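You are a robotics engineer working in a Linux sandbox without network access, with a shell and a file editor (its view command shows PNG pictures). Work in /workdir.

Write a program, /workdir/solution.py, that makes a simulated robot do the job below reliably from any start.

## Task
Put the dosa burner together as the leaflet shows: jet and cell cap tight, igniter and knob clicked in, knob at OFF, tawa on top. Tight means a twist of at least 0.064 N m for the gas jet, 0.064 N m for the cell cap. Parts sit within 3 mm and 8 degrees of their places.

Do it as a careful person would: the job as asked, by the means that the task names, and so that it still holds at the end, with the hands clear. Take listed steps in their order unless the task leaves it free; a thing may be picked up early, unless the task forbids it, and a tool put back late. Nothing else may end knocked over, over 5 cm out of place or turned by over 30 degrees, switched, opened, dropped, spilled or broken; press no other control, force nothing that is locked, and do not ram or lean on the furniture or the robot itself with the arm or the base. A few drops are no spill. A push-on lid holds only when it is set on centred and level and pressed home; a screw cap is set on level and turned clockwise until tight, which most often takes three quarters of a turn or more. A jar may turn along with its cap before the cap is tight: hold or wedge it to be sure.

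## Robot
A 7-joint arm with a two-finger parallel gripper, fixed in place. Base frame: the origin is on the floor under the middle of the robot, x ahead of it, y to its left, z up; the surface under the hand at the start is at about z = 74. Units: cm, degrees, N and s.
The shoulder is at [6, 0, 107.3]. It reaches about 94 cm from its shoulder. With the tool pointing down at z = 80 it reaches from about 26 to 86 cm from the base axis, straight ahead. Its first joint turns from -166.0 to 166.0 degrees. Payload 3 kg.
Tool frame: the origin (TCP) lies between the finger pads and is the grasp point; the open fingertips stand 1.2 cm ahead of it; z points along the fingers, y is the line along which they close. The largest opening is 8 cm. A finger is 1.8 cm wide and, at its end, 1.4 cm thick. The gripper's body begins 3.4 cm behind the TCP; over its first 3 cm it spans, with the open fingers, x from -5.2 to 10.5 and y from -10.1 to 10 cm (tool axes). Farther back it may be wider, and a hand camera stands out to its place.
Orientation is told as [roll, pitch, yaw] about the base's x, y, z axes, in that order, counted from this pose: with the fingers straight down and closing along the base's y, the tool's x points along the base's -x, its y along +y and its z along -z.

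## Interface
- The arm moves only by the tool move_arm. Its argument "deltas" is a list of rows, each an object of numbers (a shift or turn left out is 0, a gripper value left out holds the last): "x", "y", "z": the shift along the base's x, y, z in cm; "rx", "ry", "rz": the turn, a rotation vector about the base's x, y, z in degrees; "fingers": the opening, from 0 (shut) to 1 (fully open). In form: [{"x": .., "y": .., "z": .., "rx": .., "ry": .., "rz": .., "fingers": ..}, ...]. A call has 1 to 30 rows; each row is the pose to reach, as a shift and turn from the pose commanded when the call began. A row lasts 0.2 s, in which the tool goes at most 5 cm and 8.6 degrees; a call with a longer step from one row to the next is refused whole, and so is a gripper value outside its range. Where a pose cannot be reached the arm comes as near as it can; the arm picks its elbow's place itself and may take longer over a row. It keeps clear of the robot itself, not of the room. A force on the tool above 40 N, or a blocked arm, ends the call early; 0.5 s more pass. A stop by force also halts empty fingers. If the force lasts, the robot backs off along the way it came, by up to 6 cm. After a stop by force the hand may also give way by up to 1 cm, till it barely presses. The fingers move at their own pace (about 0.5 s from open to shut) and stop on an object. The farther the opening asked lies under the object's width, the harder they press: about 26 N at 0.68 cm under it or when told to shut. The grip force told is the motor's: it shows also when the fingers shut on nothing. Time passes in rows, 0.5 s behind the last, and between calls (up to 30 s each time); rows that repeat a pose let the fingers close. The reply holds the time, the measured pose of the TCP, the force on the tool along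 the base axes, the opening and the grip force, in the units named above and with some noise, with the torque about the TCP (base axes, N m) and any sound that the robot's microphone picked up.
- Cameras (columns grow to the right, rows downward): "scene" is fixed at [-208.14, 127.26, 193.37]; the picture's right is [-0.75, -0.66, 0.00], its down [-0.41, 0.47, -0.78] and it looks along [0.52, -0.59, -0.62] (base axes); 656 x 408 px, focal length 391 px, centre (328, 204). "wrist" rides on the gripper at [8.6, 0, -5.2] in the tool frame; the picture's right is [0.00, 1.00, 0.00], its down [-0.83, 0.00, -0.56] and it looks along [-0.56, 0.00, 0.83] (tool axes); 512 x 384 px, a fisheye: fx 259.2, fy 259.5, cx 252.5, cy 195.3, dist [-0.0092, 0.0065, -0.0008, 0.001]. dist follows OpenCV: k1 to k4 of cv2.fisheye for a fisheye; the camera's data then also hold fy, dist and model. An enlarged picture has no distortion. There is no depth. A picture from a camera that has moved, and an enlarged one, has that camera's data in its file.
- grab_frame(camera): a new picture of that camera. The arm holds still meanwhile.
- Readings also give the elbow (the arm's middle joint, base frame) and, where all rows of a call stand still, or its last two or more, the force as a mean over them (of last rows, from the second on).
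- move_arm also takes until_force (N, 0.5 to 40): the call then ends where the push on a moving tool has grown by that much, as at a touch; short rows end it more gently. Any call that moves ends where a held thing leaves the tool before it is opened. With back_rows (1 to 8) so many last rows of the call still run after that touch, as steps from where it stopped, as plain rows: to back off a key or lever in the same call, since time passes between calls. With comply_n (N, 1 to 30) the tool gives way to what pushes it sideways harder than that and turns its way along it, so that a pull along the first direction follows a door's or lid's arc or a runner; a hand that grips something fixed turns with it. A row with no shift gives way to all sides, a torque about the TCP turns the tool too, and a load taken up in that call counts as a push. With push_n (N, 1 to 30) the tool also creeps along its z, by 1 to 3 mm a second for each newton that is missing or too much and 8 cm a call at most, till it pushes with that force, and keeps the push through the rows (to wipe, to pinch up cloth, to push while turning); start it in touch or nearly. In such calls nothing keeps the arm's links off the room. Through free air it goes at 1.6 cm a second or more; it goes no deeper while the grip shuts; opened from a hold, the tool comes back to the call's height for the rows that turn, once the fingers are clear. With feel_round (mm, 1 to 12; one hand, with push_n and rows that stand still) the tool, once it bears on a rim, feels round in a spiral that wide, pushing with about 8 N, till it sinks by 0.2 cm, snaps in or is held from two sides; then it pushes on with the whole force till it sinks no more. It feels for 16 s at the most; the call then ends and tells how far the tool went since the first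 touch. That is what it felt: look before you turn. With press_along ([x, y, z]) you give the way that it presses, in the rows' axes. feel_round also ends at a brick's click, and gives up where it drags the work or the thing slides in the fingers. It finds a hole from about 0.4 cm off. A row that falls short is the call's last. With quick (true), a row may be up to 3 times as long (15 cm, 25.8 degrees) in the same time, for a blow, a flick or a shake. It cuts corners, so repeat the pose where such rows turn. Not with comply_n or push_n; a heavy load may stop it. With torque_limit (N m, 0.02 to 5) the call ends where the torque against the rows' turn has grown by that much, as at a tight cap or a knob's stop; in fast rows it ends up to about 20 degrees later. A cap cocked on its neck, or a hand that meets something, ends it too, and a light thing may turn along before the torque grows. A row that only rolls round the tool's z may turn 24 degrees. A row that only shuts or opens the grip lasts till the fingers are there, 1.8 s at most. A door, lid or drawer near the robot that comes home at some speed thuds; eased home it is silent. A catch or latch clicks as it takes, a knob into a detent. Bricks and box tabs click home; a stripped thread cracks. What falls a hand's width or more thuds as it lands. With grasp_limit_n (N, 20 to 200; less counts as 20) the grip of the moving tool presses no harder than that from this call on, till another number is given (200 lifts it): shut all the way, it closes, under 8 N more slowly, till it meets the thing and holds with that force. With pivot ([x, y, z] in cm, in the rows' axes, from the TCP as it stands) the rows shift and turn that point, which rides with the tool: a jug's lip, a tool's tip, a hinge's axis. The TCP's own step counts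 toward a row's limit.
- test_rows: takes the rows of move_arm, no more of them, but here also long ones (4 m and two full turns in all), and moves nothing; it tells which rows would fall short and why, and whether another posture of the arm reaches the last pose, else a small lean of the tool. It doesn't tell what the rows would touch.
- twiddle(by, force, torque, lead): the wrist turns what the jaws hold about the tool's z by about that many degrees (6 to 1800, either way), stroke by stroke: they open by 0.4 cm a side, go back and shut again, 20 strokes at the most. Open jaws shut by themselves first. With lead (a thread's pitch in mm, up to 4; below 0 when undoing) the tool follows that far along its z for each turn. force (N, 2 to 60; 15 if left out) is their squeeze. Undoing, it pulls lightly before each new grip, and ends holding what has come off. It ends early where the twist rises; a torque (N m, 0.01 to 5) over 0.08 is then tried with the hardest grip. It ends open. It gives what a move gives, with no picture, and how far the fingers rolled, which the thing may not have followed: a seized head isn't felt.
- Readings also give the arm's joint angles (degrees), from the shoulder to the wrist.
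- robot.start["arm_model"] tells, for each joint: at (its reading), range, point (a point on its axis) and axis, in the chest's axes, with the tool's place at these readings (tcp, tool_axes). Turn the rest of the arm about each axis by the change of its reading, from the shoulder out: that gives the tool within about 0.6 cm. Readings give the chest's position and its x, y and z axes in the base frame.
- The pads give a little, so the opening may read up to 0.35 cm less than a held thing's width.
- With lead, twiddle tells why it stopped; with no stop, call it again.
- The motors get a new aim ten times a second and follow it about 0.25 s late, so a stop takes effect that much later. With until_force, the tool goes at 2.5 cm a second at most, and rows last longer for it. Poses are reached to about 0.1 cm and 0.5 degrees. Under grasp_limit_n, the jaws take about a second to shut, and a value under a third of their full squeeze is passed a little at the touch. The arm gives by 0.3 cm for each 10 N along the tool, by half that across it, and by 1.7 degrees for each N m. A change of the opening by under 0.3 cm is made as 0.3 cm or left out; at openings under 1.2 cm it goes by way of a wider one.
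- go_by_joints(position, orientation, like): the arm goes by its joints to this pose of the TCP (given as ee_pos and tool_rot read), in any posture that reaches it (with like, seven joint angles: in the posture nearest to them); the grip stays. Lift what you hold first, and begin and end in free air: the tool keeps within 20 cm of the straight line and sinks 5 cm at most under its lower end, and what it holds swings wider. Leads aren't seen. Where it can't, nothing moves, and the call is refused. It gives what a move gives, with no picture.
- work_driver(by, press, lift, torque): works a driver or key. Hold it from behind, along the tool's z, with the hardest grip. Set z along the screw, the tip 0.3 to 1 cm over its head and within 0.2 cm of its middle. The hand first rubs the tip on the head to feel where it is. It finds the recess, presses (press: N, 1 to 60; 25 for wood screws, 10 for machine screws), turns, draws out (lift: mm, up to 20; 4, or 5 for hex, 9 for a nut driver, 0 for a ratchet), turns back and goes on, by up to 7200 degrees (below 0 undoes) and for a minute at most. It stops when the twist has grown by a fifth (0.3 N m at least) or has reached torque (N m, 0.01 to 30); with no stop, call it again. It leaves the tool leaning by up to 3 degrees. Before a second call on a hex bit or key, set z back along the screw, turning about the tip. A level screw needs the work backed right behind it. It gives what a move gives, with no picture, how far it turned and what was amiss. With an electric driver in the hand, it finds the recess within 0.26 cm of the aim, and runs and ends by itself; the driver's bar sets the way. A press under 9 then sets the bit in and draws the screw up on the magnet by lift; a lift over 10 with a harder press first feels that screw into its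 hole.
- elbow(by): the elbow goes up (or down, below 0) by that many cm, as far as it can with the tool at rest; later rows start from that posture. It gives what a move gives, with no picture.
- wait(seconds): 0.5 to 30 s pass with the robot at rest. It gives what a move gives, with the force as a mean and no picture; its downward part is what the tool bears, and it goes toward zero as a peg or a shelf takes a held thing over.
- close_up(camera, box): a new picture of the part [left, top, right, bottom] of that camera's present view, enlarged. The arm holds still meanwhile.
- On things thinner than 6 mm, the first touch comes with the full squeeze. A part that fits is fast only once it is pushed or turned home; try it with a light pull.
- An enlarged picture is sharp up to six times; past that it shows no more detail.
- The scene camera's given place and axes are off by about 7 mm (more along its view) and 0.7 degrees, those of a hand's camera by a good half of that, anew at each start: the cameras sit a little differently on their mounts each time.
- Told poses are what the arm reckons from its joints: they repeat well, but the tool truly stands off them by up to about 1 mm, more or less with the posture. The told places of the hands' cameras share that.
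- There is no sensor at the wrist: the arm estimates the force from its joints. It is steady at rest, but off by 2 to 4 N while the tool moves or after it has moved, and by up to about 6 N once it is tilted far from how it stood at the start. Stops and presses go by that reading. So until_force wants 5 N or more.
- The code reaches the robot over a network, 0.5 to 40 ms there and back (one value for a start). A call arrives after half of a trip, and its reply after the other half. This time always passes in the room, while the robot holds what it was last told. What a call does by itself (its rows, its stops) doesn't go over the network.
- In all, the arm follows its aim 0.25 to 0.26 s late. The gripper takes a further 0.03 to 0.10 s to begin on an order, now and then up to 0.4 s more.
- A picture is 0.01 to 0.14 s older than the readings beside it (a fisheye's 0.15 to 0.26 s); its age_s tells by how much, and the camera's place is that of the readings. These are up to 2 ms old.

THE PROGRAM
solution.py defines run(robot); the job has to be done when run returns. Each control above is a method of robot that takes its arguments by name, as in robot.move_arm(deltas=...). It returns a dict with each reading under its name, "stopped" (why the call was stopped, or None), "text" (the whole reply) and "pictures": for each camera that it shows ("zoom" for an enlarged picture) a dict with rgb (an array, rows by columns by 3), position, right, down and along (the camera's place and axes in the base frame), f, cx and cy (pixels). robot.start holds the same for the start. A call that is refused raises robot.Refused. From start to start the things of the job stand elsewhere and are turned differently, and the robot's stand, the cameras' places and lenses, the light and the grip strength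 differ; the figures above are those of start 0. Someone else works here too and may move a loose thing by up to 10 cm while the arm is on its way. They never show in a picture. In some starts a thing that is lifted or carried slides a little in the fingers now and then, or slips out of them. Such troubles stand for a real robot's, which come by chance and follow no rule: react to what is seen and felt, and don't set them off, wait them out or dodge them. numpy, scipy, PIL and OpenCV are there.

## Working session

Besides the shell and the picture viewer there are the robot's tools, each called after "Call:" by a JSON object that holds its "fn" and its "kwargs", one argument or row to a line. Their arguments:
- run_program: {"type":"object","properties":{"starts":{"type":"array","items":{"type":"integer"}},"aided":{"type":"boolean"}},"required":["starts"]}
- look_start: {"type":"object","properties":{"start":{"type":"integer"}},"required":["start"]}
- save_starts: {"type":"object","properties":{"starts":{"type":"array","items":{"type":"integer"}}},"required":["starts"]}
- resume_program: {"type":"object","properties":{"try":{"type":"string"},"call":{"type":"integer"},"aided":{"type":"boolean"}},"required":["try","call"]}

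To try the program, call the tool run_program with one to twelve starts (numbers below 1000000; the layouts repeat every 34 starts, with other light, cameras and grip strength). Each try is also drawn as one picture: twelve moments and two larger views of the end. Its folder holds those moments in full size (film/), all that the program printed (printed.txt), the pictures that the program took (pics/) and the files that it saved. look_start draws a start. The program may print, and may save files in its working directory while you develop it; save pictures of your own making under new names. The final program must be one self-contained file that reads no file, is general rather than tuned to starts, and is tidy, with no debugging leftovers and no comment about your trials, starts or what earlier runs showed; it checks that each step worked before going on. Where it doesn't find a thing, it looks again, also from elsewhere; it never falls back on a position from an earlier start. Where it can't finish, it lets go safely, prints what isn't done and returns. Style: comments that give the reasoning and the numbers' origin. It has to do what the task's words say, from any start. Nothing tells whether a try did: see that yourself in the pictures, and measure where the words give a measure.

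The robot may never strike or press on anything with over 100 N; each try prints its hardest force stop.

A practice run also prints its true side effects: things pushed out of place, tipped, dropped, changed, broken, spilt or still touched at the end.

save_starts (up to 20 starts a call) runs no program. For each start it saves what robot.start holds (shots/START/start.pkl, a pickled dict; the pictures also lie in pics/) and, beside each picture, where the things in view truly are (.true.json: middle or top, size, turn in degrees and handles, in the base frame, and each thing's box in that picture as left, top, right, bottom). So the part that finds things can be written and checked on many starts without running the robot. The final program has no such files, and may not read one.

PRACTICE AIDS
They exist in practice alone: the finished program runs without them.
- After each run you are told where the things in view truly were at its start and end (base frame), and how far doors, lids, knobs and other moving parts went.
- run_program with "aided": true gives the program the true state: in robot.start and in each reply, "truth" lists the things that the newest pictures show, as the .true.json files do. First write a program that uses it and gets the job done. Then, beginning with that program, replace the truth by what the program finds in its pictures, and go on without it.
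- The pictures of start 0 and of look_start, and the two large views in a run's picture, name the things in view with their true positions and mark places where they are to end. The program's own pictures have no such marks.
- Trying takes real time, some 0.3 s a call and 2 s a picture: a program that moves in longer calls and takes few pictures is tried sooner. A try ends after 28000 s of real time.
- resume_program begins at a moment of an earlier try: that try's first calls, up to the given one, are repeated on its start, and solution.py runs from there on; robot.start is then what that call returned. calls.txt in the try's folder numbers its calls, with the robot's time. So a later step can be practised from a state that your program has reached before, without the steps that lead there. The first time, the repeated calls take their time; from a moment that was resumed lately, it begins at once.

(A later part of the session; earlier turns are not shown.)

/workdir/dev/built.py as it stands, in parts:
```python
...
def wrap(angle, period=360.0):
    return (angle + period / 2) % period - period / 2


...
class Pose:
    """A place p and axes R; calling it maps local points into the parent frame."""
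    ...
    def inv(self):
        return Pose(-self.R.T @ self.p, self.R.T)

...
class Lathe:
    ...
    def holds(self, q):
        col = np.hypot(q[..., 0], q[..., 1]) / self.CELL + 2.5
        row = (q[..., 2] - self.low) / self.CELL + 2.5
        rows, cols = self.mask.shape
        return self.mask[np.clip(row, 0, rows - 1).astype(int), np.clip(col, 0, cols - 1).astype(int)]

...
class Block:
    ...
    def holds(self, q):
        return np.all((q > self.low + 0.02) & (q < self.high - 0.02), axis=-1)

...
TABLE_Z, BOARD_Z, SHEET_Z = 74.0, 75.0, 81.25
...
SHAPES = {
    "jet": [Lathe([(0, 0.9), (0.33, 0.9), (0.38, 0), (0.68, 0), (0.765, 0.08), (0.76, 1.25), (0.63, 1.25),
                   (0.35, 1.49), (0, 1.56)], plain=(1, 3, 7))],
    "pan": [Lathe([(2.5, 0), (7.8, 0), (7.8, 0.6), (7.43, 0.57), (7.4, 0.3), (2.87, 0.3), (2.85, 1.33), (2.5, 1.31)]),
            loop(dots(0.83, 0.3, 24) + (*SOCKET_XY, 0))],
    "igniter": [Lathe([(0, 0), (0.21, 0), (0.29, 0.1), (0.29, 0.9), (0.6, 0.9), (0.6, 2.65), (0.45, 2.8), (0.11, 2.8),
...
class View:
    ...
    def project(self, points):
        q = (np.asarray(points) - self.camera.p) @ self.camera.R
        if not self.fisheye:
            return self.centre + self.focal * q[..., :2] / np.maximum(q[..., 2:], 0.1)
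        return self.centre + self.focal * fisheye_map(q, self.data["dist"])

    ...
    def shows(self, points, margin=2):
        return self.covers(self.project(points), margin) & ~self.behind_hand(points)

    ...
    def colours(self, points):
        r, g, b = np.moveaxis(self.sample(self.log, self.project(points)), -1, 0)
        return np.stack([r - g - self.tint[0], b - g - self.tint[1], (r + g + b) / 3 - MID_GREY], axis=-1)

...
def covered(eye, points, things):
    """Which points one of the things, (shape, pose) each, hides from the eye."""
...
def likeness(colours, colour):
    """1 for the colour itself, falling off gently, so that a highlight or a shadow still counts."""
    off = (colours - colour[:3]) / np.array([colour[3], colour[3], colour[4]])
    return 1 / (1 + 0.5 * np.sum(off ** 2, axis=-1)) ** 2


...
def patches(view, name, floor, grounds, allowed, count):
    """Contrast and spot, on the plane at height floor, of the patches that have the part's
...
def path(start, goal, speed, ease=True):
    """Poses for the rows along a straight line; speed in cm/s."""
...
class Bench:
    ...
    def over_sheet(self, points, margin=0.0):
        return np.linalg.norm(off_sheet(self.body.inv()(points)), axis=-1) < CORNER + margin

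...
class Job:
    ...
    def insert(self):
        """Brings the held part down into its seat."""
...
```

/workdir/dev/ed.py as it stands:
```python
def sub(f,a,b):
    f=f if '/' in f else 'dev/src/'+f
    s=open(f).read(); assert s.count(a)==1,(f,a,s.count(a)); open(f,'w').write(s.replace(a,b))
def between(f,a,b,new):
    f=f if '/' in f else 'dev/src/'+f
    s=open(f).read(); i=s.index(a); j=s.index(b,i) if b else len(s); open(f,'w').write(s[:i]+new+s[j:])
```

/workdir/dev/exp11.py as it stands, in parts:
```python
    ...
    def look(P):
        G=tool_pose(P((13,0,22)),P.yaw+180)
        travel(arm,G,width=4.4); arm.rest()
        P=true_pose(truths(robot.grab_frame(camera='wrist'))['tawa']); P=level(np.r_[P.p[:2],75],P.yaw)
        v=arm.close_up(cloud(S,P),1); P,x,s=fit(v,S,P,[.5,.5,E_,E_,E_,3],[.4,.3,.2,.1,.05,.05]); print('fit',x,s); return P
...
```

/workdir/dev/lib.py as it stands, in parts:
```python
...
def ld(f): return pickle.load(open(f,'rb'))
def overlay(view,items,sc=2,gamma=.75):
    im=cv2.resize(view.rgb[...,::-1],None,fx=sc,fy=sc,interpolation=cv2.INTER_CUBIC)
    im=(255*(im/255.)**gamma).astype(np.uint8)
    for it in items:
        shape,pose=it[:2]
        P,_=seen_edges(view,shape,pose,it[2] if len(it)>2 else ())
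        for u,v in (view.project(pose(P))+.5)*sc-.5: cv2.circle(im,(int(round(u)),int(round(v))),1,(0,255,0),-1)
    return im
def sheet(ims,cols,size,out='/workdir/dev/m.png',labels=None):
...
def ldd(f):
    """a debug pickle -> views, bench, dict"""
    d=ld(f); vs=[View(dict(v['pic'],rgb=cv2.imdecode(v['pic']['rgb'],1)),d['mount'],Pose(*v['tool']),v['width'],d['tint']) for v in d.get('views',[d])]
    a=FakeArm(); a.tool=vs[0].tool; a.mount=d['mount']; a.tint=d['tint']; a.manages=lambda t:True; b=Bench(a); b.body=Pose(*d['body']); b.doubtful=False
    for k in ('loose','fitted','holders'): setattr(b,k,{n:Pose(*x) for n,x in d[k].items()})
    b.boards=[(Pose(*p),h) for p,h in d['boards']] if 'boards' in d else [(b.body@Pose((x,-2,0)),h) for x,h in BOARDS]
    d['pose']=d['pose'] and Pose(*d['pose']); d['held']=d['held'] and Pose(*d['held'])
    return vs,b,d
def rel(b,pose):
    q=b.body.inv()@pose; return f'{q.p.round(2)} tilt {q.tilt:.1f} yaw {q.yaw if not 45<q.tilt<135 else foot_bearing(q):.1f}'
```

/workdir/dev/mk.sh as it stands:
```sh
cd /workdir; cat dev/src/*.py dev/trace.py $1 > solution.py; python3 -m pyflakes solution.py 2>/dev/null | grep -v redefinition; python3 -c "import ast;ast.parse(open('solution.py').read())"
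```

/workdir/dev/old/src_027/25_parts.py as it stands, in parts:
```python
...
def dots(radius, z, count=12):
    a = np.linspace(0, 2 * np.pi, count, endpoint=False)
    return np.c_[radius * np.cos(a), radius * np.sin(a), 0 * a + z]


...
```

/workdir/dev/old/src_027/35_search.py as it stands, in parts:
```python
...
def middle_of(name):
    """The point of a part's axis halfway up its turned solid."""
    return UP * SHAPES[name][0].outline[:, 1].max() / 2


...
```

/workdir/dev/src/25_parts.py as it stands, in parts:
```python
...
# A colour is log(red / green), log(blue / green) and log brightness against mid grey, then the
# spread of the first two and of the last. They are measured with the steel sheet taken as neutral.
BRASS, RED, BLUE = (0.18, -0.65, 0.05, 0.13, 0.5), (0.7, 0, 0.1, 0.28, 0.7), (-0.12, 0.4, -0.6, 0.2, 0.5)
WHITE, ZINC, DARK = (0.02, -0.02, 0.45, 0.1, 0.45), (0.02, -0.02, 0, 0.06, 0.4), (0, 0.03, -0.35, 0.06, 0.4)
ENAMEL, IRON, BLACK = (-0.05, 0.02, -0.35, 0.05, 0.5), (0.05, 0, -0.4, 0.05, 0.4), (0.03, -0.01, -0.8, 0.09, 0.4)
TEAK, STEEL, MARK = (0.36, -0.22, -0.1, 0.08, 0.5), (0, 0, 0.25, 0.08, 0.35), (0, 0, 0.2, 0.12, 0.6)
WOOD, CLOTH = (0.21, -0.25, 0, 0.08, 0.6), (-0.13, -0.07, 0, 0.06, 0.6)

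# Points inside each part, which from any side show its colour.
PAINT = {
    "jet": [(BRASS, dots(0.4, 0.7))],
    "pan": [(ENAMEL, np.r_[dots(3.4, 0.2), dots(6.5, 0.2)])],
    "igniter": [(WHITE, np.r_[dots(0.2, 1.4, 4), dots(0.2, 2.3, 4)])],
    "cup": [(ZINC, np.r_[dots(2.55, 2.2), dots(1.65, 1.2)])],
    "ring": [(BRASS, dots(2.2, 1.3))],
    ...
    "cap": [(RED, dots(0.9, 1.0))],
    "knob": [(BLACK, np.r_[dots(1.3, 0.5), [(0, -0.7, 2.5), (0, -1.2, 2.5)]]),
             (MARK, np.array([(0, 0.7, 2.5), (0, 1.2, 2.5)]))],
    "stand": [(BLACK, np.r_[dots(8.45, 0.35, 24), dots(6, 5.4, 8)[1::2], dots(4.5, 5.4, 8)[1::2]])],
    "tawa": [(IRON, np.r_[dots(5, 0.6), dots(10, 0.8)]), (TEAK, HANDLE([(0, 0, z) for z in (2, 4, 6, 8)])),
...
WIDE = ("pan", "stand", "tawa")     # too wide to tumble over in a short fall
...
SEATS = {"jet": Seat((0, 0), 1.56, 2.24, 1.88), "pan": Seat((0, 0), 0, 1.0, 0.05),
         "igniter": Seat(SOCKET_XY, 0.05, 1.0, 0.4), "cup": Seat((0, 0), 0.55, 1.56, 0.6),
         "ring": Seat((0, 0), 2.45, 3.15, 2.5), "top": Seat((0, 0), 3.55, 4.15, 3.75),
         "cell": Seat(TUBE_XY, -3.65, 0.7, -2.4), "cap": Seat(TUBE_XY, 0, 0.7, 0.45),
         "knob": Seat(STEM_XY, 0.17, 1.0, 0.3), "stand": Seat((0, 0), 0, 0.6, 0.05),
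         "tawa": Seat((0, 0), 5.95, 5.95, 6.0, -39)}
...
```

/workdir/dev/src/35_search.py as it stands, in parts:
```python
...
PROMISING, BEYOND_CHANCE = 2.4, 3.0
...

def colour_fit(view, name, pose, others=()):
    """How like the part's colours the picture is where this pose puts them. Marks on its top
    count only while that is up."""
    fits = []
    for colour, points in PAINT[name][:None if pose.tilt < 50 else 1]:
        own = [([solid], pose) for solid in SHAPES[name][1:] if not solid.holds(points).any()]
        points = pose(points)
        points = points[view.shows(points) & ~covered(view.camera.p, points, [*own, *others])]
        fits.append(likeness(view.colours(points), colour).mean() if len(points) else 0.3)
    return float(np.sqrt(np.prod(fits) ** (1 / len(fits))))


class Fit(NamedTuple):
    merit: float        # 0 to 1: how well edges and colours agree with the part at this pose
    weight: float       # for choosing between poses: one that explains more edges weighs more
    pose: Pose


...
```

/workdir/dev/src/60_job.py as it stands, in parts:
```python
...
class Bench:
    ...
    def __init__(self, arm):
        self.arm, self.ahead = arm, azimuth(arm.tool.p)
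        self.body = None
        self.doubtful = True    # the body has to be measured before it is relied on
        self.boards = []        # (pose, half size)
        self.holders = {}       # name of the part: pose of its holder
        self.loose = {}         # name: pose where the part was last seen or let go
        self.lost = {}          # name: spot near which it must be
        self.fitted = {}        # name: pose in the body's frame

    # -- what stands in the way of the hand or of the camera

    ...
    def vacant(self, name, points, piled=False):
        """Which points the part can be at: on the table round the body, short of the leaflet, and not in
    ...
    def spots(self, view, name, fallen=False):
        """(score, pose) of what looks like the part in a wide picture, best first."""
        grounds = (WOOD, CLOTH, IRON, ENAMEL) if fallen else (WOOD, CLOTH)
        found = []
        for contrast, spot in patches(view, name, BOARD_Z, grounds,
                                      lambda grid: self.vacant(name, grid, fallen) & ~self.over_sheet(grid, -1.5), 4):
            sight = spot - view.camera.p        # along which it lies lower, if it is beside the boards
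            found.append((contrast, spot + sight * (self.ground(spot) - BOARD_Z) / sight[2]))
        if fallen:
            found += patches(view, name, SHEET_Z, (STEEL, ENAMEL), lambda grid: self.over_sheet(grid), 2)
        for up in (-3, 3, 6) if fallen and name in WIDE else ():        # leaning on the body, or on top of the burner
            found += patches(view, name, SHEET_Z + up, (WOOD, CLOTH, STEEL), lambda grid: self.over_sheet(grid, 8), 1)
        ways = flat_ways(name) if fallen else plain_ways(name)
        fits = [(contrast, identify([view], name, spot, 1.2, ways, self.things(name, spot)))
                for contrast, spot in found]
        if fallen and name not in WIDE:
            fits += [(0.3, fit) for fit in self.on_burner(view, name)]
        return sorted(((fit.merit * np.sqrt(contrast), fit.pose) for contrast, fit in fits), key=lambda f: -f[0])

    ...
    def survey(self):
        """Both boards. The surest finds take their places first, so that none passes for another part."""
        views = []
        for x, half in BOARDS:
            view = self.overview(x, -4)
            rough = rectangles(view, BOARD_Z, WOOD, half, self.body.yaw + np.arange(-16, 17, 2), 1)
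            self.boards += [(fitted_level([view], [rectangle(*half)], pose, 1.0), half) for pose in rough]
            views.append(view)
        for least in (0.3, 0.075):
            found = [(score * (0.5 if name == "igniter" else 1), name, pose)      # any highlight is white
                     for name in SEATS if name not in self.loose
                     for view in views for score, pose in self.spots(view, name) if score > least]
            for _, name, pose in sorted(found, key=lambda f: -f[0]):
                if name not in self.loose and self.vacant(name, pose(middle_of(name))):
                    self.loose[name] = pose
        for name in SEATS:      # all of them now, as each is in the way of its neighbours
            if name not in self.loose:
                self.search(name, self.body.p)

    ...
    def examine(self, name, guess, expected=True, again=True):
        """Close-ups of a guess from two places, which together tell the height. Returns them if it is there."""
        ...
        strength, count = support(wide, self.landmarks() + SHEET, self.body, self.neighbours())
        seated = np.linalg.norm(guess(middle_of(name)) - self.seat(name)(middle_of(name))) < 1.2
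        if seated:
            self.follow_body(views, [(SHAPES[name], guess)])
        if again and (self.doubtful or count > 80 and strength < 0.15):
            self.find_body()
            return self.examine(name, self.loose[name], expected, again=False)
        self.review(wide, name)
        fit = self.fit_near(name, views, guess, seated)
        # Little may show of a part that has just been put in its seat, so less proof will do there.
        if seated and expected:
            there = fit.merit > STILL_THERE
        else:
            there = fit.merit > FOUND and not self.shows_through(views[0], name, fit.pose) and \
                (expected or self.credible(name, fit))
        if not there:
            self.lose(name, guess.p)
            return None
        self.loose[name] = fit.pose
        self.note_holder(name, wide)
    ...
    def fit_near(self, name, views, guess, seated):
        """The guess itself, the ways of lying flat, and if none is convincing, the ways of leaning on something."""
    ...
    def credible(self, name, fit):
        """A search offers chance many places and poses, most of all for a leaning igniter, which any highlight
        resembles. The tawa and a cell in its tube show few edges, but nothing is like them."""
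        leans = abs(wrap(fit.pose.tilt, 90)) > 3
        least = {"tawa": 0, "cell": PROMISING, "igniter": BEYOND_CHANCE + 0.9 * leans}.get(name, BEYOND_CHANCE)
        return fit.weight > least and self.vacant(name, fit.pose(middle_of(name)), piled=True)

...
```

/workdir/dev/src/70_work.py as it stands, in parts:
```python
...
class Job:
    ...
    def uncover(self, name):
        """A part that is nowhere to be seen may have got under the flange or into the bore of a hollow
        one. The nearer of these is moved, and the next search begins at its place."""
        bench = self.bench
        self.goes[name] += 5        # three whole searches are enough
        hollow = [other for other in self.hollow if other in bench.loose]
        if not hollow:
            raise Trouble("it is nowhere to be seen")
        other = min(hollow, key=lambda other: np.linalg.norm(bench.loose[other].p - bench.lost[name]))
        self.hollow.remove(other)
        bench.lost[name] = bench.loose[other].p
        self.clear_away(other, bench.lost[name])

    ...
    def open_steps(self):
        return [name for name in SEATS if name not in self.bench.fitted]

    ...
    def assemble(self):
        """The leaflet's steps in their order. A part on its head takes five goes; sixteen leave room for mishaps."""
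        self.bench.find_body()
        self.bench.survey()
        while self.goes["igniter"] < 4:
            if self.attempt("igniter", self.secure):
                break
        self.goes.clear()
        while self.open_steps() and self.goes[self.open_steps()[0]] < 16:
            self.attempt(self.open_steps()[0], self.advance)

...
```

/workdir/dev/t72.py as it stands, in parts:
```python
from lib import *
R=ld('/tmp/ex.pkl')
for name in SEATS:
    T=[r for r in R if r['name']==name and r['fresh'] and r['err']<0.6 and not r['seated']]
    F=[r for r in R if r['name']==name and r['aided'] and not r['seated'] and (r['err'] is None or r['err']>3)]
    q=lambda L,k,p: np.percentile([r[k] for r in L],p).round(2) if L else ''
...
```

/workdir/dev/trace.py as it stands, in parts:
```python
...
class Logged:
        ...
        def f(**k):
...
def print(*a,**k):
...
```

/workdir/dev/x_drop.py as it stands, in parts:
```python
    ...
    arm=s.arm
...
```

```bash
cd /workdir && python3 - <<'EOF'
import sys
sys.path.insert(0,'dev')
from ed import *
sub('25_parts.py','''# spread of the first two and of the last. They are measured with the steel sheet taken as neutral.
BRASS, RED, BLUE = (0.18, -0.65, 0.05, 0.13, 0.5), (0.7, 0, 0.1, 0.28, 0.7), (-0.12, 0.4, -0.6, 0.2, 0.5)
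WHITE, ZINC, DARK = (0.02, -0.02, 0.45, 0.1, 0.45), (0.02, -0.02, 0, 0.06, 0.4), (0, 0.03, -0.35, 0.06, 0.4)
ENAMEL, IRON, BLACK = (-0.05, 0.02, -0.35, 0.05, 0.5), (0.05, 0, -0.4, 0.05, 0.4), (0.03, -0.01, -0.8, 0.09, 0.4)
''','''# spread of the first two and of the last. They are measured with the steel sheet taken as neutral.
# The brightness lies between that in the open and that in the hand's shade, which is 0.4 less.
BRASS, RED, BLUE = (0.21, -0.67, -0.15, 0.12, 0.5), (0.8, -0.03, -0.35, 0.22, 0.7), (-0.12, 0.4, -0.6, 0.2, 0.5)
WHITE, ZINC, DARK = (0.02, -0.02, 0.45, 0.1, 0.45), (0.02, -0.02, -0.05, 0.06, 0.4), (0, 0.03, -0.6, 0.05, 0.55)
ENAMEL, IRON, BLACK = (-0.05, 0.02, -0.45, 0.05, 0.5), (0.06, 0, -0.5, 0.05, 0.4), (0.03, -0.01, -0.8, 0.09, 0.4)
''')
sub('25_parts.py','''    "knob": [(BLACK, np.r_[dots(1.3, 0.5), [(0, -0.7, 2.5), (0, -1.2, 2.5)]]),
''','''    "knob": [(BLACK, np.r_[dots(1.3, 0.5), [(0, y, z) for y in (-1.2, -0.5, 0.1) for z in (1.5, 2.1)]]),
''')
EOF
cd dev; cp /tmp/ex.pkl /tmp/ex_old.pkl; time OMP_NUM_THREADS=1 OPENBLAS_NUM_THREADS=1 python3 t71.py; python3 t72.py | grep -v colour; cat > t75.py <<'EOF'
from lib import *
R=ld('/tmp/ex.pkl')
def thru(r):
    c=r['cols']; return np.mean(np.maximum(likeness(c,WOOD),likeness(c,CLOTH))>likeness(c,PAINT[r['name']][0][0])) if len(c) else 0
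for name in SEATS:
    T=[r for r in R if r['name']==name and r['fresh'] and r['err']<0.6 and not r['seated']]
    F=[r for r in R if r['name']==name and not r['seated'] and r['w']>2.3 and (r['aided'] and (r['err'] is None or r['err']>3) or 'start208' in r['f'] and name=='knob')]
    print(name,'T',np.percentile([thru(r) for r in T],[50,90,98,100]).round(2),'F',len(F),[f"{r['w']:.1f}:{thru(r):.2f}" for r in sorted(F,key=lambda r:-r['w'])[:(40 if name=='knob' else 8)]])
EOF
python3 t75.py
```

```text
3495
3495
jet      T n=174 merit [0.31 0.44 0.49 0.55] w [2.97 4.59 4.95 5.8 ] col [0.64 0.66 0.71 0.81]
         F n=28 merit [0.36 0.43 0.45 0.46] w [2.82 3.29 3.56 3.8 ] col [0.18 0.81 0.91]
pan      T n=108 merit [0.36 0.42 0.44 0.5 ] w [6.44 7.53 7.79 9.19] col [0.67 0.69 0.73 0.81]
         F n=3 merit [0.17 0.17 0.17 0.17] w [2.26 2.39 2.42 2.42] col [0.61 0.62 0.67]
igniter  T n=324 merit [0.35 0.45 0.51 0.64] w [3.08 4.47 5.32 6.71] col [0.59 0.62 0.75 0.91]
         F n=289 merit [0.21 0.36 0.41 0.56] w [1.79 3.18 3.64 5.9 ] col [0.31 0.69 0.89]
cup      T n=114 merit [0.36 0.44 0.49 0.56] w [5.55 6.9  7.78 8.73] col [0.58 0.66 0.74 0.83]
         F n=14 merit [0.13 0.19 0.29 0.32] w [0.86 1.47 1.59 1.63] col [0.22 0.44 0.55]
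ring     T n=127 merit [0.21 0.24 0.31 0.5 ] w [2.89 3.17 4.47 6.33] col [0.54 0.57 0.66 0.76]
         F n=16 merit [0.16 0.26 0.3  0.31] w [1.78 2.32 2.52 2.57] col [0.39 0.51 0.59]
top      T n=108 merit [0.44 0.44 0.53 0.64] w [5.07 5.38 5.71 6.59] col [0.66 0.71 0.76 0.86]
         F n=60 merit [0.1  0.2  0.67 0.74] w [0.8  1.69 7.23 7.62] col [0.24 0.53 0.62]
cell     T n=134 merit [0.33 0.34 0.4  0.58] w [3.17 3.5  3.98 6.34] col [0.45 0.49 0.54 0.85]
         F n=0 merit  w  col 
cap      T n=136 merit [0.37 0.4  0.46 0.56] w [4.8  5.12 5.87 7.17] col [0.57 0.61 0.67 0.89]
         F n=2 merit [0.05 0.05 0.05 0.05] w [0.52 0.53 0.54 0.54] col [0.16 0.17 0.19]
knob     T n=113 merit [0.25 0.31 0.33 0.5 ] w [3.19 3.57 3.78 7.86] col [0.56 0.56 0.67 0.82]
         F n=4 merit [0.17 0.22 0.23 0.23] w [1.83 2.21 2.31 2.34] col [0.49 0.63 0.65]
stand    T n=93 merit [0.19 0.22 0.43 0.51] w [2.75 3.46 8.21 9.69] col [0.64 0.68 0.74 0.81]
         F n=47 merit [0.06 0.11 0.13 0.14] w [0.32 1.33 1.55 1.95] col [0.29 0.42 0.6 ]
tawa     T n=12 merit [0.35 0.36 0.41 0.47] w [3.   3.16 3.74 4.26] col [0.59 0.6  0.65 0.69]
         F n=14 merit [0.09 0.12 0.15 0.16] w [0.48 0.76 0.89 0.93] col [0.24 0.31 0.47]
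jet T [0.   0.   0.06 0.17] F 19 ['3.8:0.00', '3.4:0.00', '3.3:0.00', '3.3:0.00', '3.2:0.00', '3.2:0.00', '3.1:0.00', '3.0:0.00']
pan T [0.   0.06 0.12 0.19] F 1 ['2.4:0.04']
igniter T [0. 0. 0. 0.] F 105 ['5.9:0.00', '3.9:0.00', '3.8:0.00', '3.8:0.00', '3.8:0.00', '3.7:0.00', '3.6:0.00', '3.6:0.00']
cup T [0.   0.04 0.06 0.17] F 0 []
ring T [0.08 0.12 0.16 0.21] F 2 ['2.6:0.00', '2.4:0.00']
top T [0. 0. 0. 0.] F 3 ['7.6:0.00', '7.4:0.00', '6.4:0.00']
cell T [0. 0. 0. 0.] F 0 []
cap T [0. 0. 0. 0.] F 0 []
knob T [0.03 0.06 0.08 0.11] F 25 ['3.5:0.38', '3.5:0.39', '3.5:0.25', '3.4:0.45', '2.9:0.41', '2.9:0.28', '2.8:0.43', '2.8:0.30', '2.7:0.20', '2.7:0.43', '2.7:0.27', '2.6:0.41', '2.6:0.33', '2.5:0.50', '2.5:0.43', '2.5:0.37', '2.5:0.20', '2.5:0.46', '2.5:0.35', '2.4:0.25', '2.4:0.33', '2.3:0.00', '2.3:0.58', '2.3:0.35', '2.3:0.17']
stand T [0.   0.02 0.07 0.19] F 0 []
tawa T [0.   0.06 0.14 0.17] F 0 []
real	1m10.331s
user	2m4.969s
sys	0m13.532s
```

```bash
cd /workdir && python3 - <<'EOF'
import sys
sys.path.insert(0,'dev')
from ed import *
between('35_search.py','def colour_fit(','class Fit(','''def colour_fit(view, name, pose, others=()):
    """How like the part's colours the picture is where this pose puts them. Marks on its top count
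    only while that is up. Wood or cloth there tells against it, as between the stand's black bars."""
    fits, bare = [], []
    for colour, points in PAINT[name][:None if pose.tilt < 50 else 1]:
        own = [([solid], pose) for solid in SHAPES[name][1:] if not solid.holds(points).any()]
        points = pose(points)
        points = points[view.shows(points) & ~covered(view.camera.p, points, [*own, *others])]
        if len(points):
            seen = view.colours(points)
            bare.extend(np.maximum(likeness(seen, WOOD), likeness(seen, CLOTH)) > likeness(seen, colour) + 0.1)
        fits.append(likeness(seen, colour).mean() if len(points) else 0.3)
    return float(np.sqrt(np.prod(fits) ** (1 / len(fits))) * (1 - np.mean(bare or 0)))


''')
sub('60_job.py','''        resembles. The tawa and a cell in its tube show few edges, but nothing is like them."""
        leans = abs(wrap(fit.pose.tilt, 90)) > 3
        least = {"tawa": 0, "cell": PROMISING, "igniter": BEYOND_CHANCE + 0.9 * leans}.get(name, BEYOND_CHANCE)
''','''        resembles, and for the jet among the other brass. The tawa and a cell in its tube show few edges, but
        nothing is like them."""
        common = name == "jet" or name == "igniter" and abs(wrap(fit.pose.tilt, 90)) > 3
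        least = {"tawa": 0, "cell": PROMISING}.get(name, BEYOND_CHANCE + 0.85 * common)
''')
EOF
cd dev; time OMP_NUM_THREADS=1 OPENBLAS_NUM_THREADS=1 python3 t71.py; python3 t72.py | grep -v colour; python3 t75.py | grep knob
cat > t76.py <<'EOF'
from lib import *
from multiprocessing import Pool
S=ld('sv.pkl'); names=sys.argv[1].split(',')
def one(r):
    (v0,),_,_=ldd(r['ov'][0]); (v1,),b,_=ldd(r['ov'][1]); b.boards=[(Pose(*p),h) for p,h in r['boards']]
    L={n:Pose(*p) for n,p in r['loose'].items()}; out={}
    for n in names:
        out[n]=[]
        for v in (v0,v1):
            for s,P in b.spots(v,n):
                c=P(middle_of(n)); true=np.linalg.norm((c-L[n](middle_of(n)))[:2])<2
                b.loose=L; free=bool(b.vacant(n,c)); b.loose={}
                out[n].append((s,true,free,b.body.inv()(c)))
    return r['D'],out
with Pool(2) as p: R=p.map(one,S[::int(sys.argv[2]) if sys.argv[2:] else 1],1)
pickle.dump(R,open('/tmp/svres.pkl','wb'))
for n in names:
    T=np.array([max([s for s,t,f,_ in o[n] if t],default=0) for _,o in R]); F=np.array([max([s for s,t,f,_ in o[n] if not t and f],default=0) for _,o in R]); O=np.array([max([s for s,t,f,_ in o[n] if not t and not f],default=0) for _,o in R])
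    print(f'{n:8s} T',np.percentile(T,[0,3,10,50]).round(2),'F',np.percentile(F,[50,90,97,100]).round(2),'on other',np.percentile(O,[50,90,100]).round(2),'close:',*[f'{R[i][0].split("/")[-1]}({T[i]:.2f},{F[i]:.2f},{O[i]:.2f})' for i in np.argsort(T/(np.maximum(F,O)+1e-3))[:4]])
EOF
time OMP_NUM_THREADS=1 OPENBLAS_NUM_THREADS=1 python3 t76.py knob,top,jet,ring,cap,cup
```

```text
3495
3495
jet      T n=174 merit [0.31 0.44 0.49 0.55] w [2.97 4.59 4.95 5.8 ] col [0.64 0.66 0.71 0.81]
         F n=28 merit [0.36 0.43 0.45 0.46] w [2.81 3.29 3.56 3.8 ] col [0.   0.81 0.91]
pan      T n=108 merit [0.34 0.41 0.43 0.5 ] w [6.02 7.51 7.79 9.15] col [0.67 0.67 0.73 0.8 ]
         F n=3 merit [0.16 0.17 0.17 0.17] w [1.93 2.29 2.36 2.38] col [0.44 0.6  0.67]
igniter  T n=324 merit [0.35 0.45 0.51 0.64] w [3.08 4.47 5.32 6.71] col [0.59 0.62 0.75 0.91]
         F n=289 merit [0.21 0.36 0.41 0.56] w [1.77 3.18 3.64 5.9 ] col [0.2  0.69 0.89]
cup      T n=114 merit [0.36 0.44 0.49 0.56] w [5.55 6.9  7.66 8.73] col [0.58 0.66 0.74 0.83]
         F n=14 merit [0.08 0.18 0.29 0.32] w [0.7  1.38 1.5  1.52] col [0.   0.23 0.55]
ring     T n=127 merit [0.2  0.23 0.31 0.48] w [2.77 2.98 4.47 6.06] col [0.51 0.55 0.65 0.73]
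         F n=16 merit [0.15 0.26 0.3  0.31] w [1.71 2.32 2.52 2.57] col [0.2  0.5  0.55]
top      T n=108 merit [0.44 0.44 0.53 0.64] w [5.07 5.38 5.71 6.59] col [0.66 0.71 0.76 0.86]
         F n=60 merit [0.1  0.2  0.67 0.74] w [0.67 1.65 7.23 7.62] col [0.13 0.53 0.62]
cell     T n=134 merit [0.33 0.34 0.4  0.58] w [3.17 3.5  3.98 6.34] col [0.45 0.49 0.54 0.85]
         F n=0 merit  w  col 
cap      T n=136 merit [0.37 0.4  0.46 0.56] w [4.8  5.12 5.87 7.17] col [0.57 0.61 0.67 0.89]
         F n=2 merit [0.03 0.05 0.05 0.05] w [0.25 0.44 0.48 0.49] col [0.02 0.08 0.14]
knob     T n=113 merit [0.25 0.31 0.33 0.5 ] w [3.19 3.57 3.78 7.83] col [0.56 0.56 0.65 0.82]
         F n=4 merit [0.17 0.22 0.23 0.23] w [1.69 2.16 2.3  2.34] col [0.35 0.63 0.65]
stand    T n=93 merit [0.16 0.22 0.43 0.51] w [2.35 3.41 8.16 9.69] col [0.62 0.64 0.73 0.81]
         F n=47 merit [0.02 0.1  0.12 0.14] w [0.07 1.23 1.52 1.9 ] col [0.02 0.12 0.53]
tawa     T n=12 merit [0.35 0.36 0.41 0.47] w [3.   3.16 3.74 4.26] col [0.59 0.6  0.65 0.69]
         F n=14 merit [0.03 0.07 0.11 0.12] w [0.17 0.45 0.65 0.72] col [0.06 0.12 0.29]
knob T [0.03 0.06 0.08 0.11] F 3 ['2.6:0.25', '2.3:0.00', '2.3:0.28']
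knob     T [0.16 0.18 0.24 0.34] F [0.11 0.13 0.16 0.2 ] on other [0.09 0.13 0.16] close: 053_start208(0.16,0.16,0.11) 043_start131(0.23,0.17,0.05) 037_start145(0.17,0.12,0.05) 036_start75(0.16,0.10,0.08)
top      T [0.   0.1  0.24 0.37] F [0.04 0.06 0.09 0.1 ] on other [0.09 0.12 0.14] close: 036_start81(0.00,0.01,0.11) 042_start115(0.00,0.01,0.10) 040_start97(0.03,0.03,0.11) 039_start179(0.19,0.02,0.13)
jet      T [0.   0.17 0.23 0.36] F [0.01 0.02 0.03 0.03] on other [0.2  0.23 0.27] close: 038_start22(0.00,0.02,0.23) 053_start209(0.20,0.01,0.22) 038_start86(0.20,0.00,0.21) 038_start5(0.23,0.03,0.23)
ring     T [0.18 0.26 0.39 0.47] F [0.01 0.02 0.03 0.03] on other [0. 0. 0.] close: 037_start77(0.47,0.03,0.00) 037_start111(0.50,0.03,0.00) 037_start145(0.48,0.03,0.00) 039_start92(0.48,0.03,0.00)
cap      T [0.1  0.14 0.24 0.48] F [0.   0.   0.   0.01] on other [0.   0.02 0.03] close: 053_start210(0.14,0.00,0.02) 039_start95(0.17,0.00,0.02) 039_start96(0.52,0.00,0.03) 033_start33(0.27,0.00,0.02)
cup      T [0.15 0.21 0.31 0.37] F [0.04 0.05 0.07 0.08] on other [0.02 0.05 0.06] close: 053_start208(0.38,0.08,0.00) 053_start203(0.38,0.07,0.06) 053_start205(0.34,0.02,0.06) 035_start16(0.33,0.01,0.06)
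real	1m8.984s
user	2m2.764s
sys	0m12.820s

real	3m22.358s
user	6m22.820s
sys	0m15.366s
```

```bash
cd /workdir && python3 - <<'EOF'
import sys
sys.path.insert(0,'dev')
from ed import *
sub('25_parts.py','''WOOD, CLOTH = (0.21, -0.25, 0, 0.08, 0.6), (-0.13, -0.07, 0, 0.06, 0.6)
''','''WOOD, GLOSSY_WOOD, CLOTH = (0.21, -0.25, 0, 0.08, 0.6), (0.16, -0.16, 0, 0.05, 0.6), (-0.13, -0.07, 0, 0.06, 0.6)
''')
sub('60_job.py','''        grounds = (WOOD, CLOTH, IRON, ENAMEL) if fallen else (WOOD, CLOTH)
''','''        grounds = (WOOD, GLOSSY_WOOD, CLOTH) + ((IRON, ENAMEL) if fallen else ())
''')
EOF
cd dev; time OMP_NUM_THREADS=1 OPENBLAS_NUM_THREADS=1 python3 t76.py knob,top,jet,cap,cell,igniter
```

```text
knob     T [0.16 0.21 0.26 0.34] F [0.11 0.13 0.17 0.2 ] on other [0.12 0.15 0.2 ] close: 053_start208(0.17,0.16,0.12) 042_start106(0.22,0.12,0.18) 036_start72(0.19,0.10,0.14) 033_start3(0.23,0.12,0.17)
top      T [0.   0.19 0.29 0.44] F [0.04 0.06 0.09 0.2 ] on other [0.1  0.12 0.14] close: 036_start81(0.00,0.01,0.11) 040_start97(0.00,0.20,0.11) 042_start115(0.17,0.01,0.11) 039_start179(0.22,0.02,0.13)
jet      T [0.   0.17 0.23 0.36] F [0.01 0.02 0.03 0.03] on other [0.2  0.24 0.27] close: 038_start22(0.00,0.02,0.25) 053_start209(0.20,0.01,0.22) 038_start86(0.20,0.01,0.22) 038_start5(0.23,0.03,0.23)
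cap      T [0.12 0.16 0.25 0.48] F [0.   0.   0.   0.01] on other [0.   0.02 0.04] close: 053_start210(0.15,0.00,0.02) 039_start95(0.18,0.00,0.02) 039_start96(0.53,0.00,0.03) 042_start114(0.50,0.00,0.03)
cell     T [0.05 0.05 0.1  0.24] F [0.03 0.04 0.04 0.05] on other [0.04 0.05 0.06] close: 038_start85(0.05,0.03,0.04) 033_start3(0.06,0.04,0.03) 042_start107(0.06,0.03,0.04) 036_start84(0.06,0.03,0.04)
igniter  T [0.   0.22 0.24 0.32] F [0.2  0.27 0.29 0.32] on other [0.18 0.24 0.3 ] close: 043_start130(0.00,0.14,0.27) 053_start200(0.19,0.27,0.20) 043_start123(0.22,0.17,0.26) 043_start127(0.23,0.25,0.24)
real	5m11.616s
user	9m49.392s
sys	0m25.756s
```

```bash
cd /workdir/dev && cat > t77.py <<'EOF'
from lib import *
S={r['D'].split('start')[1]:r for r in ld('sv.pkl')}; ims=[];lab=[]
for k,n in [('81','top'),('97','top'),('115','top'),('22','jet'),('209','jet'),('130','igniter'),('200','igniter'),('85','cell'),('3','cell'),('210','cap'),('208','knob'),('72','knob')]:
    r=S[k]; (v0,),_,_=ldd(r['ov'][0]); (v1,),b,_=ldd(r['ov'][1]); P=Pose(*r['loose'][n]); view=v0 if b.body.inv()(P.p)[0]>0 else v1
    u,v=(view.project(P.p)*5).astype(int); im=np.pad(overlay(view,[],5),((200,200),(200,200),(0,0))); ims.append(im[v:v+400,u:u+400]); lab.append(k+n+rel(b,P))
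sheet(ims,4,400,labels=lab)
EOF
python3 t77.py
```

```text
(no output)
```

View /workdir/dev/m.png

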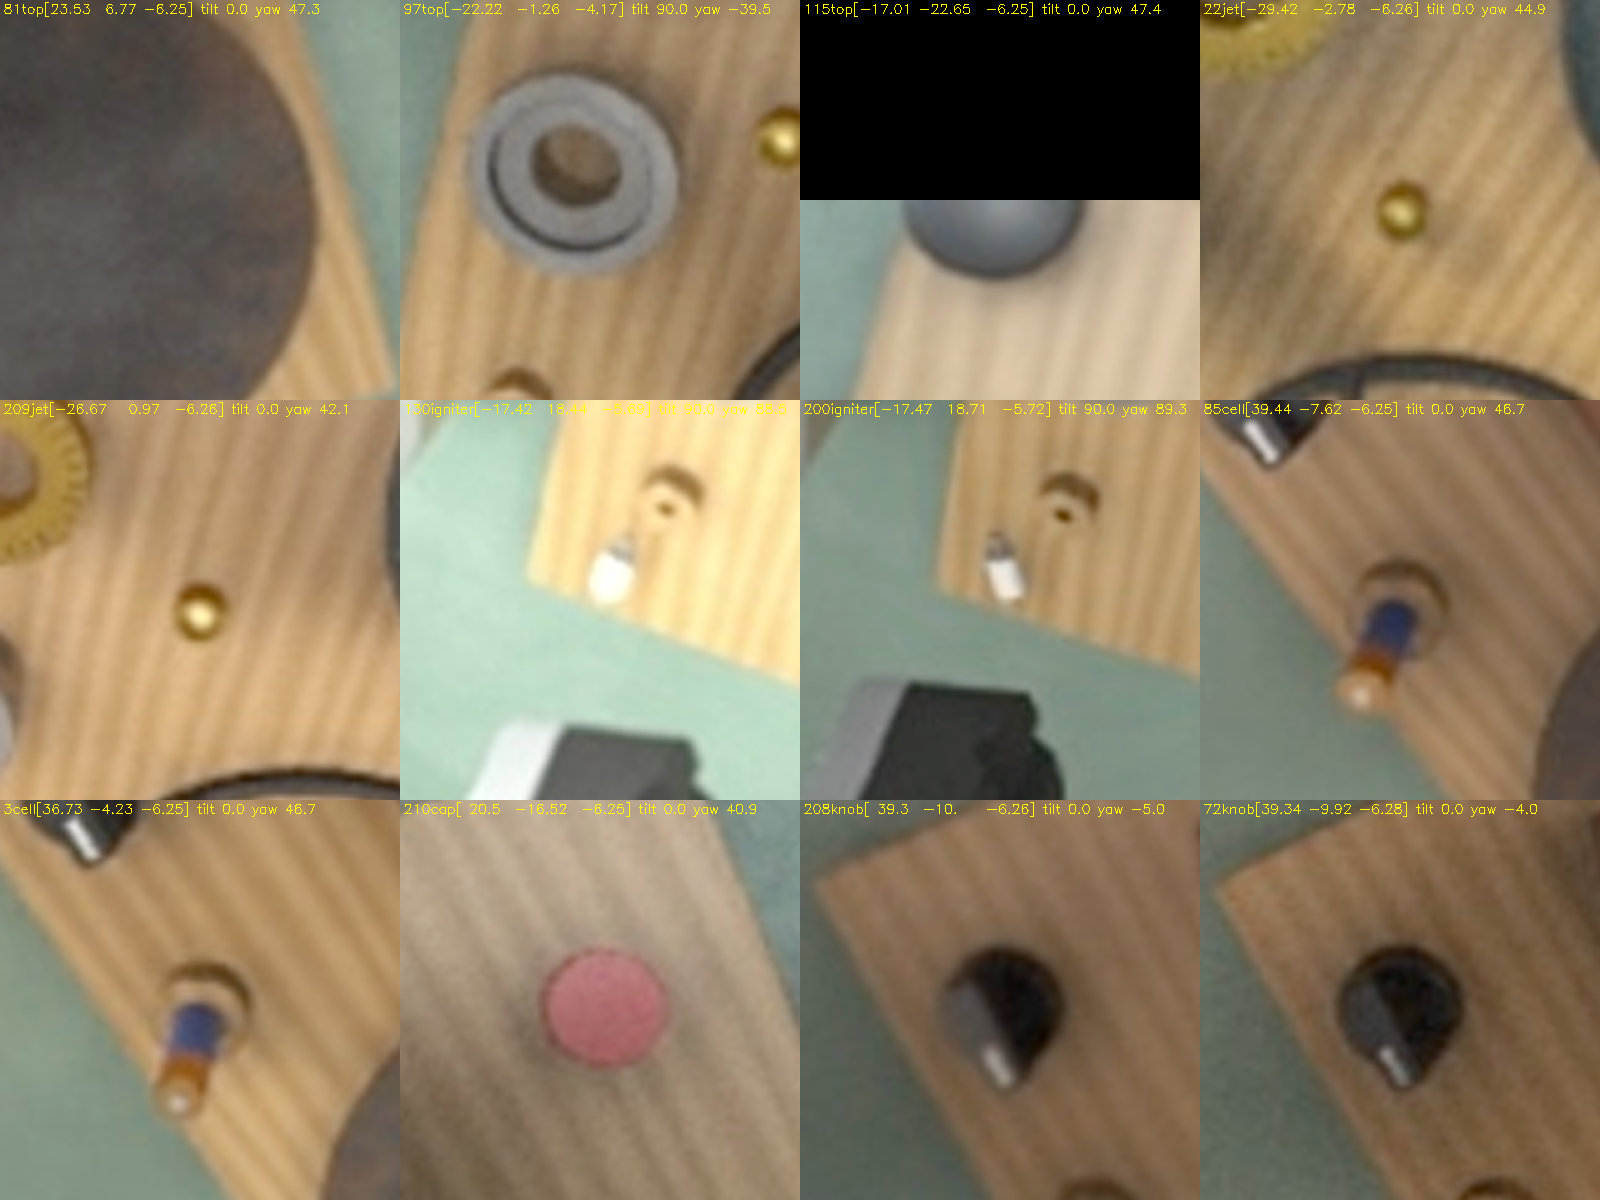

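```bash
cd /workdir/dev; time OMP_NUM_THREADS=1 OPENBLAS_NUM_THREADS=1 python3 t76.py pan,stand,tawa 2
```

```text
pan      T [0.16 0.19 0.22 0.31] F [0.02 0.02 0.02 0.02] on other [0. 0. 0.] close: 035_start16(0.26,0.02,0.00) 036_start81(0.19,0.02,0.00) 039_start98(0.28,0.02,0.00) 042_start113(0.25,0.02,0.00)
stand    T [0.04 0.04 0.08 0.16] F [0.01 0.01 0.01 0.02] on other [0. 0. 0.] close: 038_start86(0.08,0.02,0.00) 038_start5(0.04,0.01,0.00) 043_start120(0.08,0.01,0.00) 042_start106(0.14,0.02,0.00)
tawa     T [0.19 0.19 0.21 0.27] F [0.01 0.01 0.01 0.01] on other [0.   0.01 0.01] close: 053_start200(0.19,0.00,0.01) 050_start136(0.21,0.01,0.00) 036_start84(0.24,0.01,0.00) 038_start86(0.23,0.01,0.00)
real	2m52.213s
user	5m29.329s
sys	0m5.104s
```

```bash
cd /workdir/dev && cat > t78.py <<'EOF'
from lib import *
S={r['D']:r for r in ld('sv.pkl')}; R=ld('/tmp/svres.pkl'); ims=[];lab=[]; n='stand'
for D,o in sorted(R,key=lambda x:max(s[0] for s in x[1][n]))[:8]:
    r=S[D]; (view,),b,_=ldd(r['ov'][1]); b.boards=[(Pose(*p),h) for p,h in r['boards']]; T=Pose(*r['loose'][n])
    c,spot=patches(view,n,BOARD_Z,(WOOD,GLOSSY_WOOD,CLOTH),lambda g:b.vacant(n,g)&~b.over_sheet(g,-1.5),4)[0]
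    s,P=b.spots(view,n)[0]
    u,v=(view.project(P.p)*3).astype(int); im=np.pad(overlay(view,[(SHAPES[n],P)],3),((250,250),(250,250),(0,0))); ims.append(im[v:v+500,u:u+500]); lab.append(f'{D[-7:]} s{s:.2f} c{c:.2f} col{colour_fit(view,n,P):.2f} d{np.linalg.norm(P.p-T.p):.1f} {np.linalg.norm(spot-T.p):.1f}')
sheet(ims,4,400,labels=lab)
EOF
python3 t78.py
```

```text
(no output)
```

View /workdir/dev/m.png

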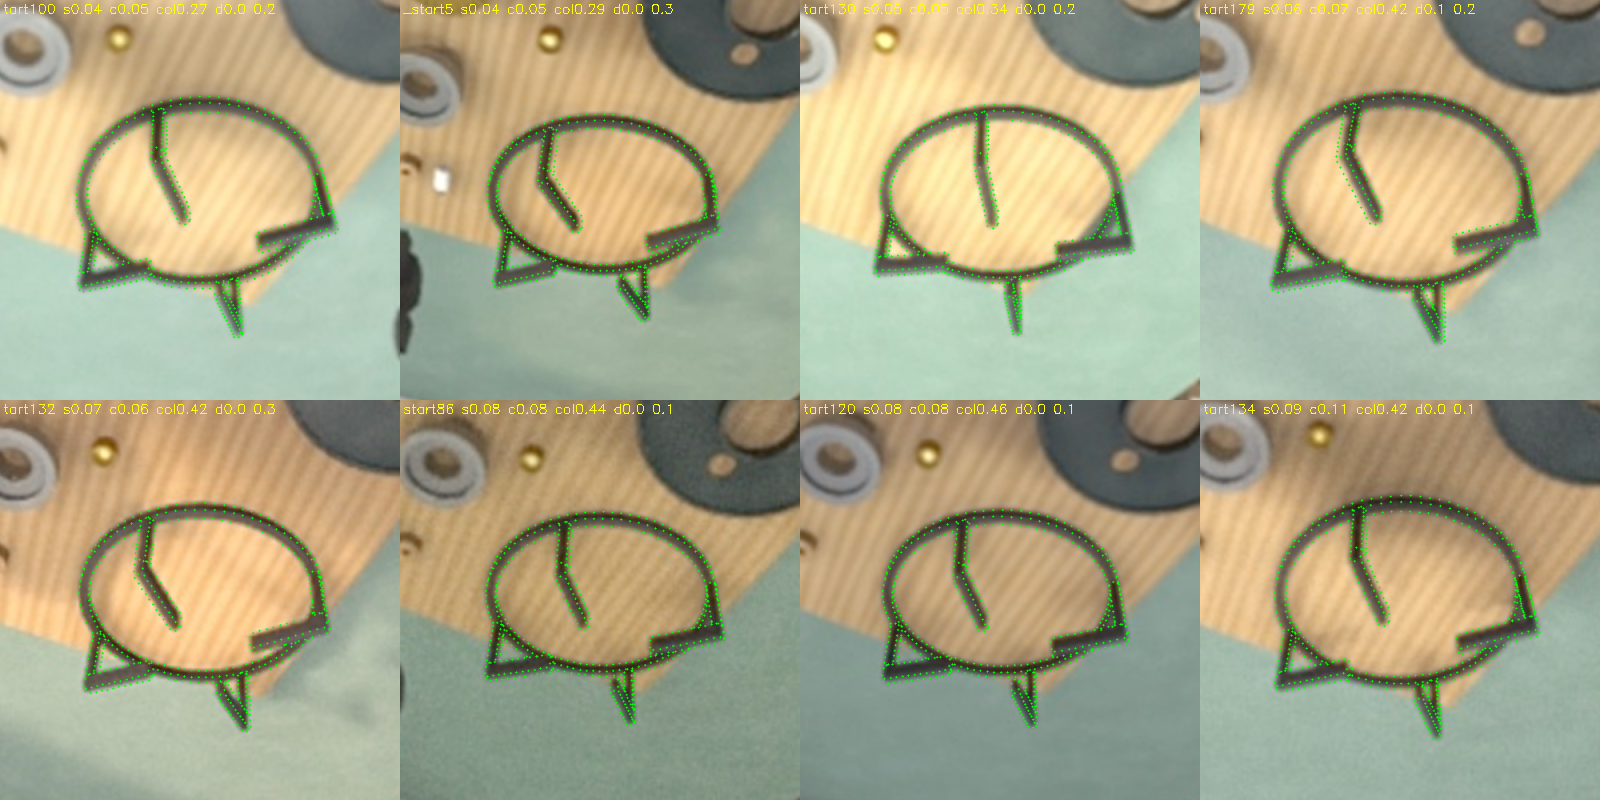

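```bash
cd /workdir && python3 - <<'EOF'
import sys
sys.path.insert(0,'dev')
from ed import *
sub('25_parts.py','''WOOD, GLOSSY_WOOD''','''THIN_BLACK = (0.05, -0.04, -0.7, 0.11, 0.45)        # from afar a thin bar takes on some of the wood's colour
WOOD, GLOSSY_WOOD''')
sub('25_parts.py','''"stand": [(BLACK,''','''"stand": [(THIN_BLACK,''')
sub('35_search.py','''    only while that is up. Wood or cloth there tells against it, as between the stand's black bars."""''','''    only while that is up. Wood or cloth there tells against it: so the stand's bars are no knob."""''')
between('60_job.py','''        for least in (0.3, 0.075):''','''        for name in SEATS:      # all of them''','''        # Chance scores 0.02 at most for a wide part and 0.2 for a small one, which then gets a close look.
        for names, least, sure in ((WIDE, 0.05, 0.05), (SEATS, 0.3, 0.3), (SEATS, 0.045, 0.22)):
            found = [(score * (0.5 if name == "igniter" else 1), name, pose)      # any highlight is white
                     for name in names if name not in self.loose
                     for view in views for score, pose in self.spots(view, name) if score > least]
            for score, name, pose in sorted(found, key=lambda f: -f[0]):
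                if name not in self.loose and self.vacant(name, pose(middle_of(name))):
                    self.loose[name] = pose
                    if score < sure:
                        with suppress(Trouble):
                            self.examine(name, pose, expected=False)
''')
EOF
cd dev; time OMP_NUM_THREADS=1 OPENBLAS_NUM_THREADS=1 python3 t76.py stand 2;  OMP_NUM_THREADS=1 OPENBLAS_NUM_THREADS=1 python3 t71.py; python3 t72.py | grep -A1 stand
```

```text
stand    T [0.09 0.11 0.17 0.25] F [0.01 0.01 0.02 0.02] on other [0.   0.   0.01] close: 039_start98(0.21,0.02,0.00) 053_start200(0.24,0.02,0.00) 040_start100(0.09,0.01,0.00) 038_start86(0.17,0.01,0.00)
3495
3495
stand    T n=93 merit [0.15 0.2  0.42 0.49] w [2.17 3.07 7.95 9.23] col [0.57 0.65 0.69 0.78]
         F n=47 merit [0.02 0.1  0.12 0.13] w [0.08 1.24 1.5  1.83] col [0.04 0.13 0.54]
real	1m37.232s
user	3m6.580s
sys	0m1.837s
```

```bash
cd /workdir && python3 - <<'EOF'
import sys
sys.path.insert(0,'dev')
from ed import *
sub('60_job.py','''        self.fitted = {}        # name: pose in the body's frame
''','''        self.fitted = {}        # name: pose in the body's frame
        self.faint = set()      # parts that a whole search has missed; they may show badly in this light
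''')
sub('60_job.py','''        fit = self.fit_near(name, views, guess, seated)
''','''        fit = self.fit_near(name, views, guess, seated)
        if name in self.faint:
            fit = Fit(1.25 * fit.merit, 1.25 * fit.weight, fit.pose)
''')
sub('70_work.py','''        if not hollow:
            raise''','''        if not hollow:
            bench.faint.add(name)
            raise''')
sub('70_work.py','''        """The leaflet's steps in their order. A part on its head takes five goes; sixteen leave room for mishaps."""
''','''        """The leaflet's steps in their order. A part on its head takes five goes. Sixteen leave room
        for mishaps, and a few more are allowed while things go well."""
''')
sub('70_work.py','''self.goes[self.open_steps()[0]] < 16:''','''self.goes[self.open_steps()[0]] < (16 if self.failed else 22):''')
EOF
awk 'length>120{print FILENAME":"FNR": "$0}' dev/src/*.py; cat dev/x_drop2.py; grep -n "Merits\|Weights" dev/src/35_search.py
```

```text
DROP=list(SEATS)
_travel=Bench.travel; _todo=set(DROP); _rng=[None]
def _tr(s,goal,width=None,load=None):
    arm=s.arm
    if _rng[0] is None: _rng[0]=np.random.default_rng(int(abs(s.body.p[0]*1e5)))
    if not(load and load.name in _todo and np.linalg.norm(goal.p-arm.aim.p)>5 and np.linalg.norm(((goal@load.pose).p-s.seat(load.name).p)[:2])<1): return _travel(s,goal,width,load)
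    _todo.discard(load.name)
    f=arm.follow
    def g(poses,width=None,**o):
        del arm.follow
        r=_rng[0].uniform(0,3.5); k=max(1,next(i for i,p in enumerate(poses) if np.linalg.norm((p.p-goal.p)[:2])<r+.01))
        why=f(poses[:k]); log(N(),'DROP',load.name,k,len(poses),rel(arm.aim@load.pose))
        if why: return why
        f(poses[k:k+3],min(8,load.width+2.5)); arm.grip(0)
        return 'the held thing left the tool (injected)'
    arm.follow=g
    return _travel(s,goal,width,load)
Bench.travel=_tr
def _run(robot):
    global print
    job=Job(robot); b=job.bench
    p=print; print=lambda *a,**k: _print(*a,**k) if 'file' in k else log(N(),'!!!!',*a)
    for stage in (job.assemble, job.leave):
        try: stage()
        except Trouble as trouble: print(trouble)
    p('open',job.open_steps())
5:# Merits: a part at its true pose reaches 0.3 to 0.8, another thing 0.25 at best, a bare surface 0.1.
7:# Weights: a part in plain view reaches 3.5 to 10, chance seldom 2.4 and at most 3.
```

```bash
cd /workdir && mkdir -p dev/old/src_054 && cp dev/src/*.py dev/old/src_054/ && bash dev/mk.sh dev/x_drop.py
```

```text
(no output)
```

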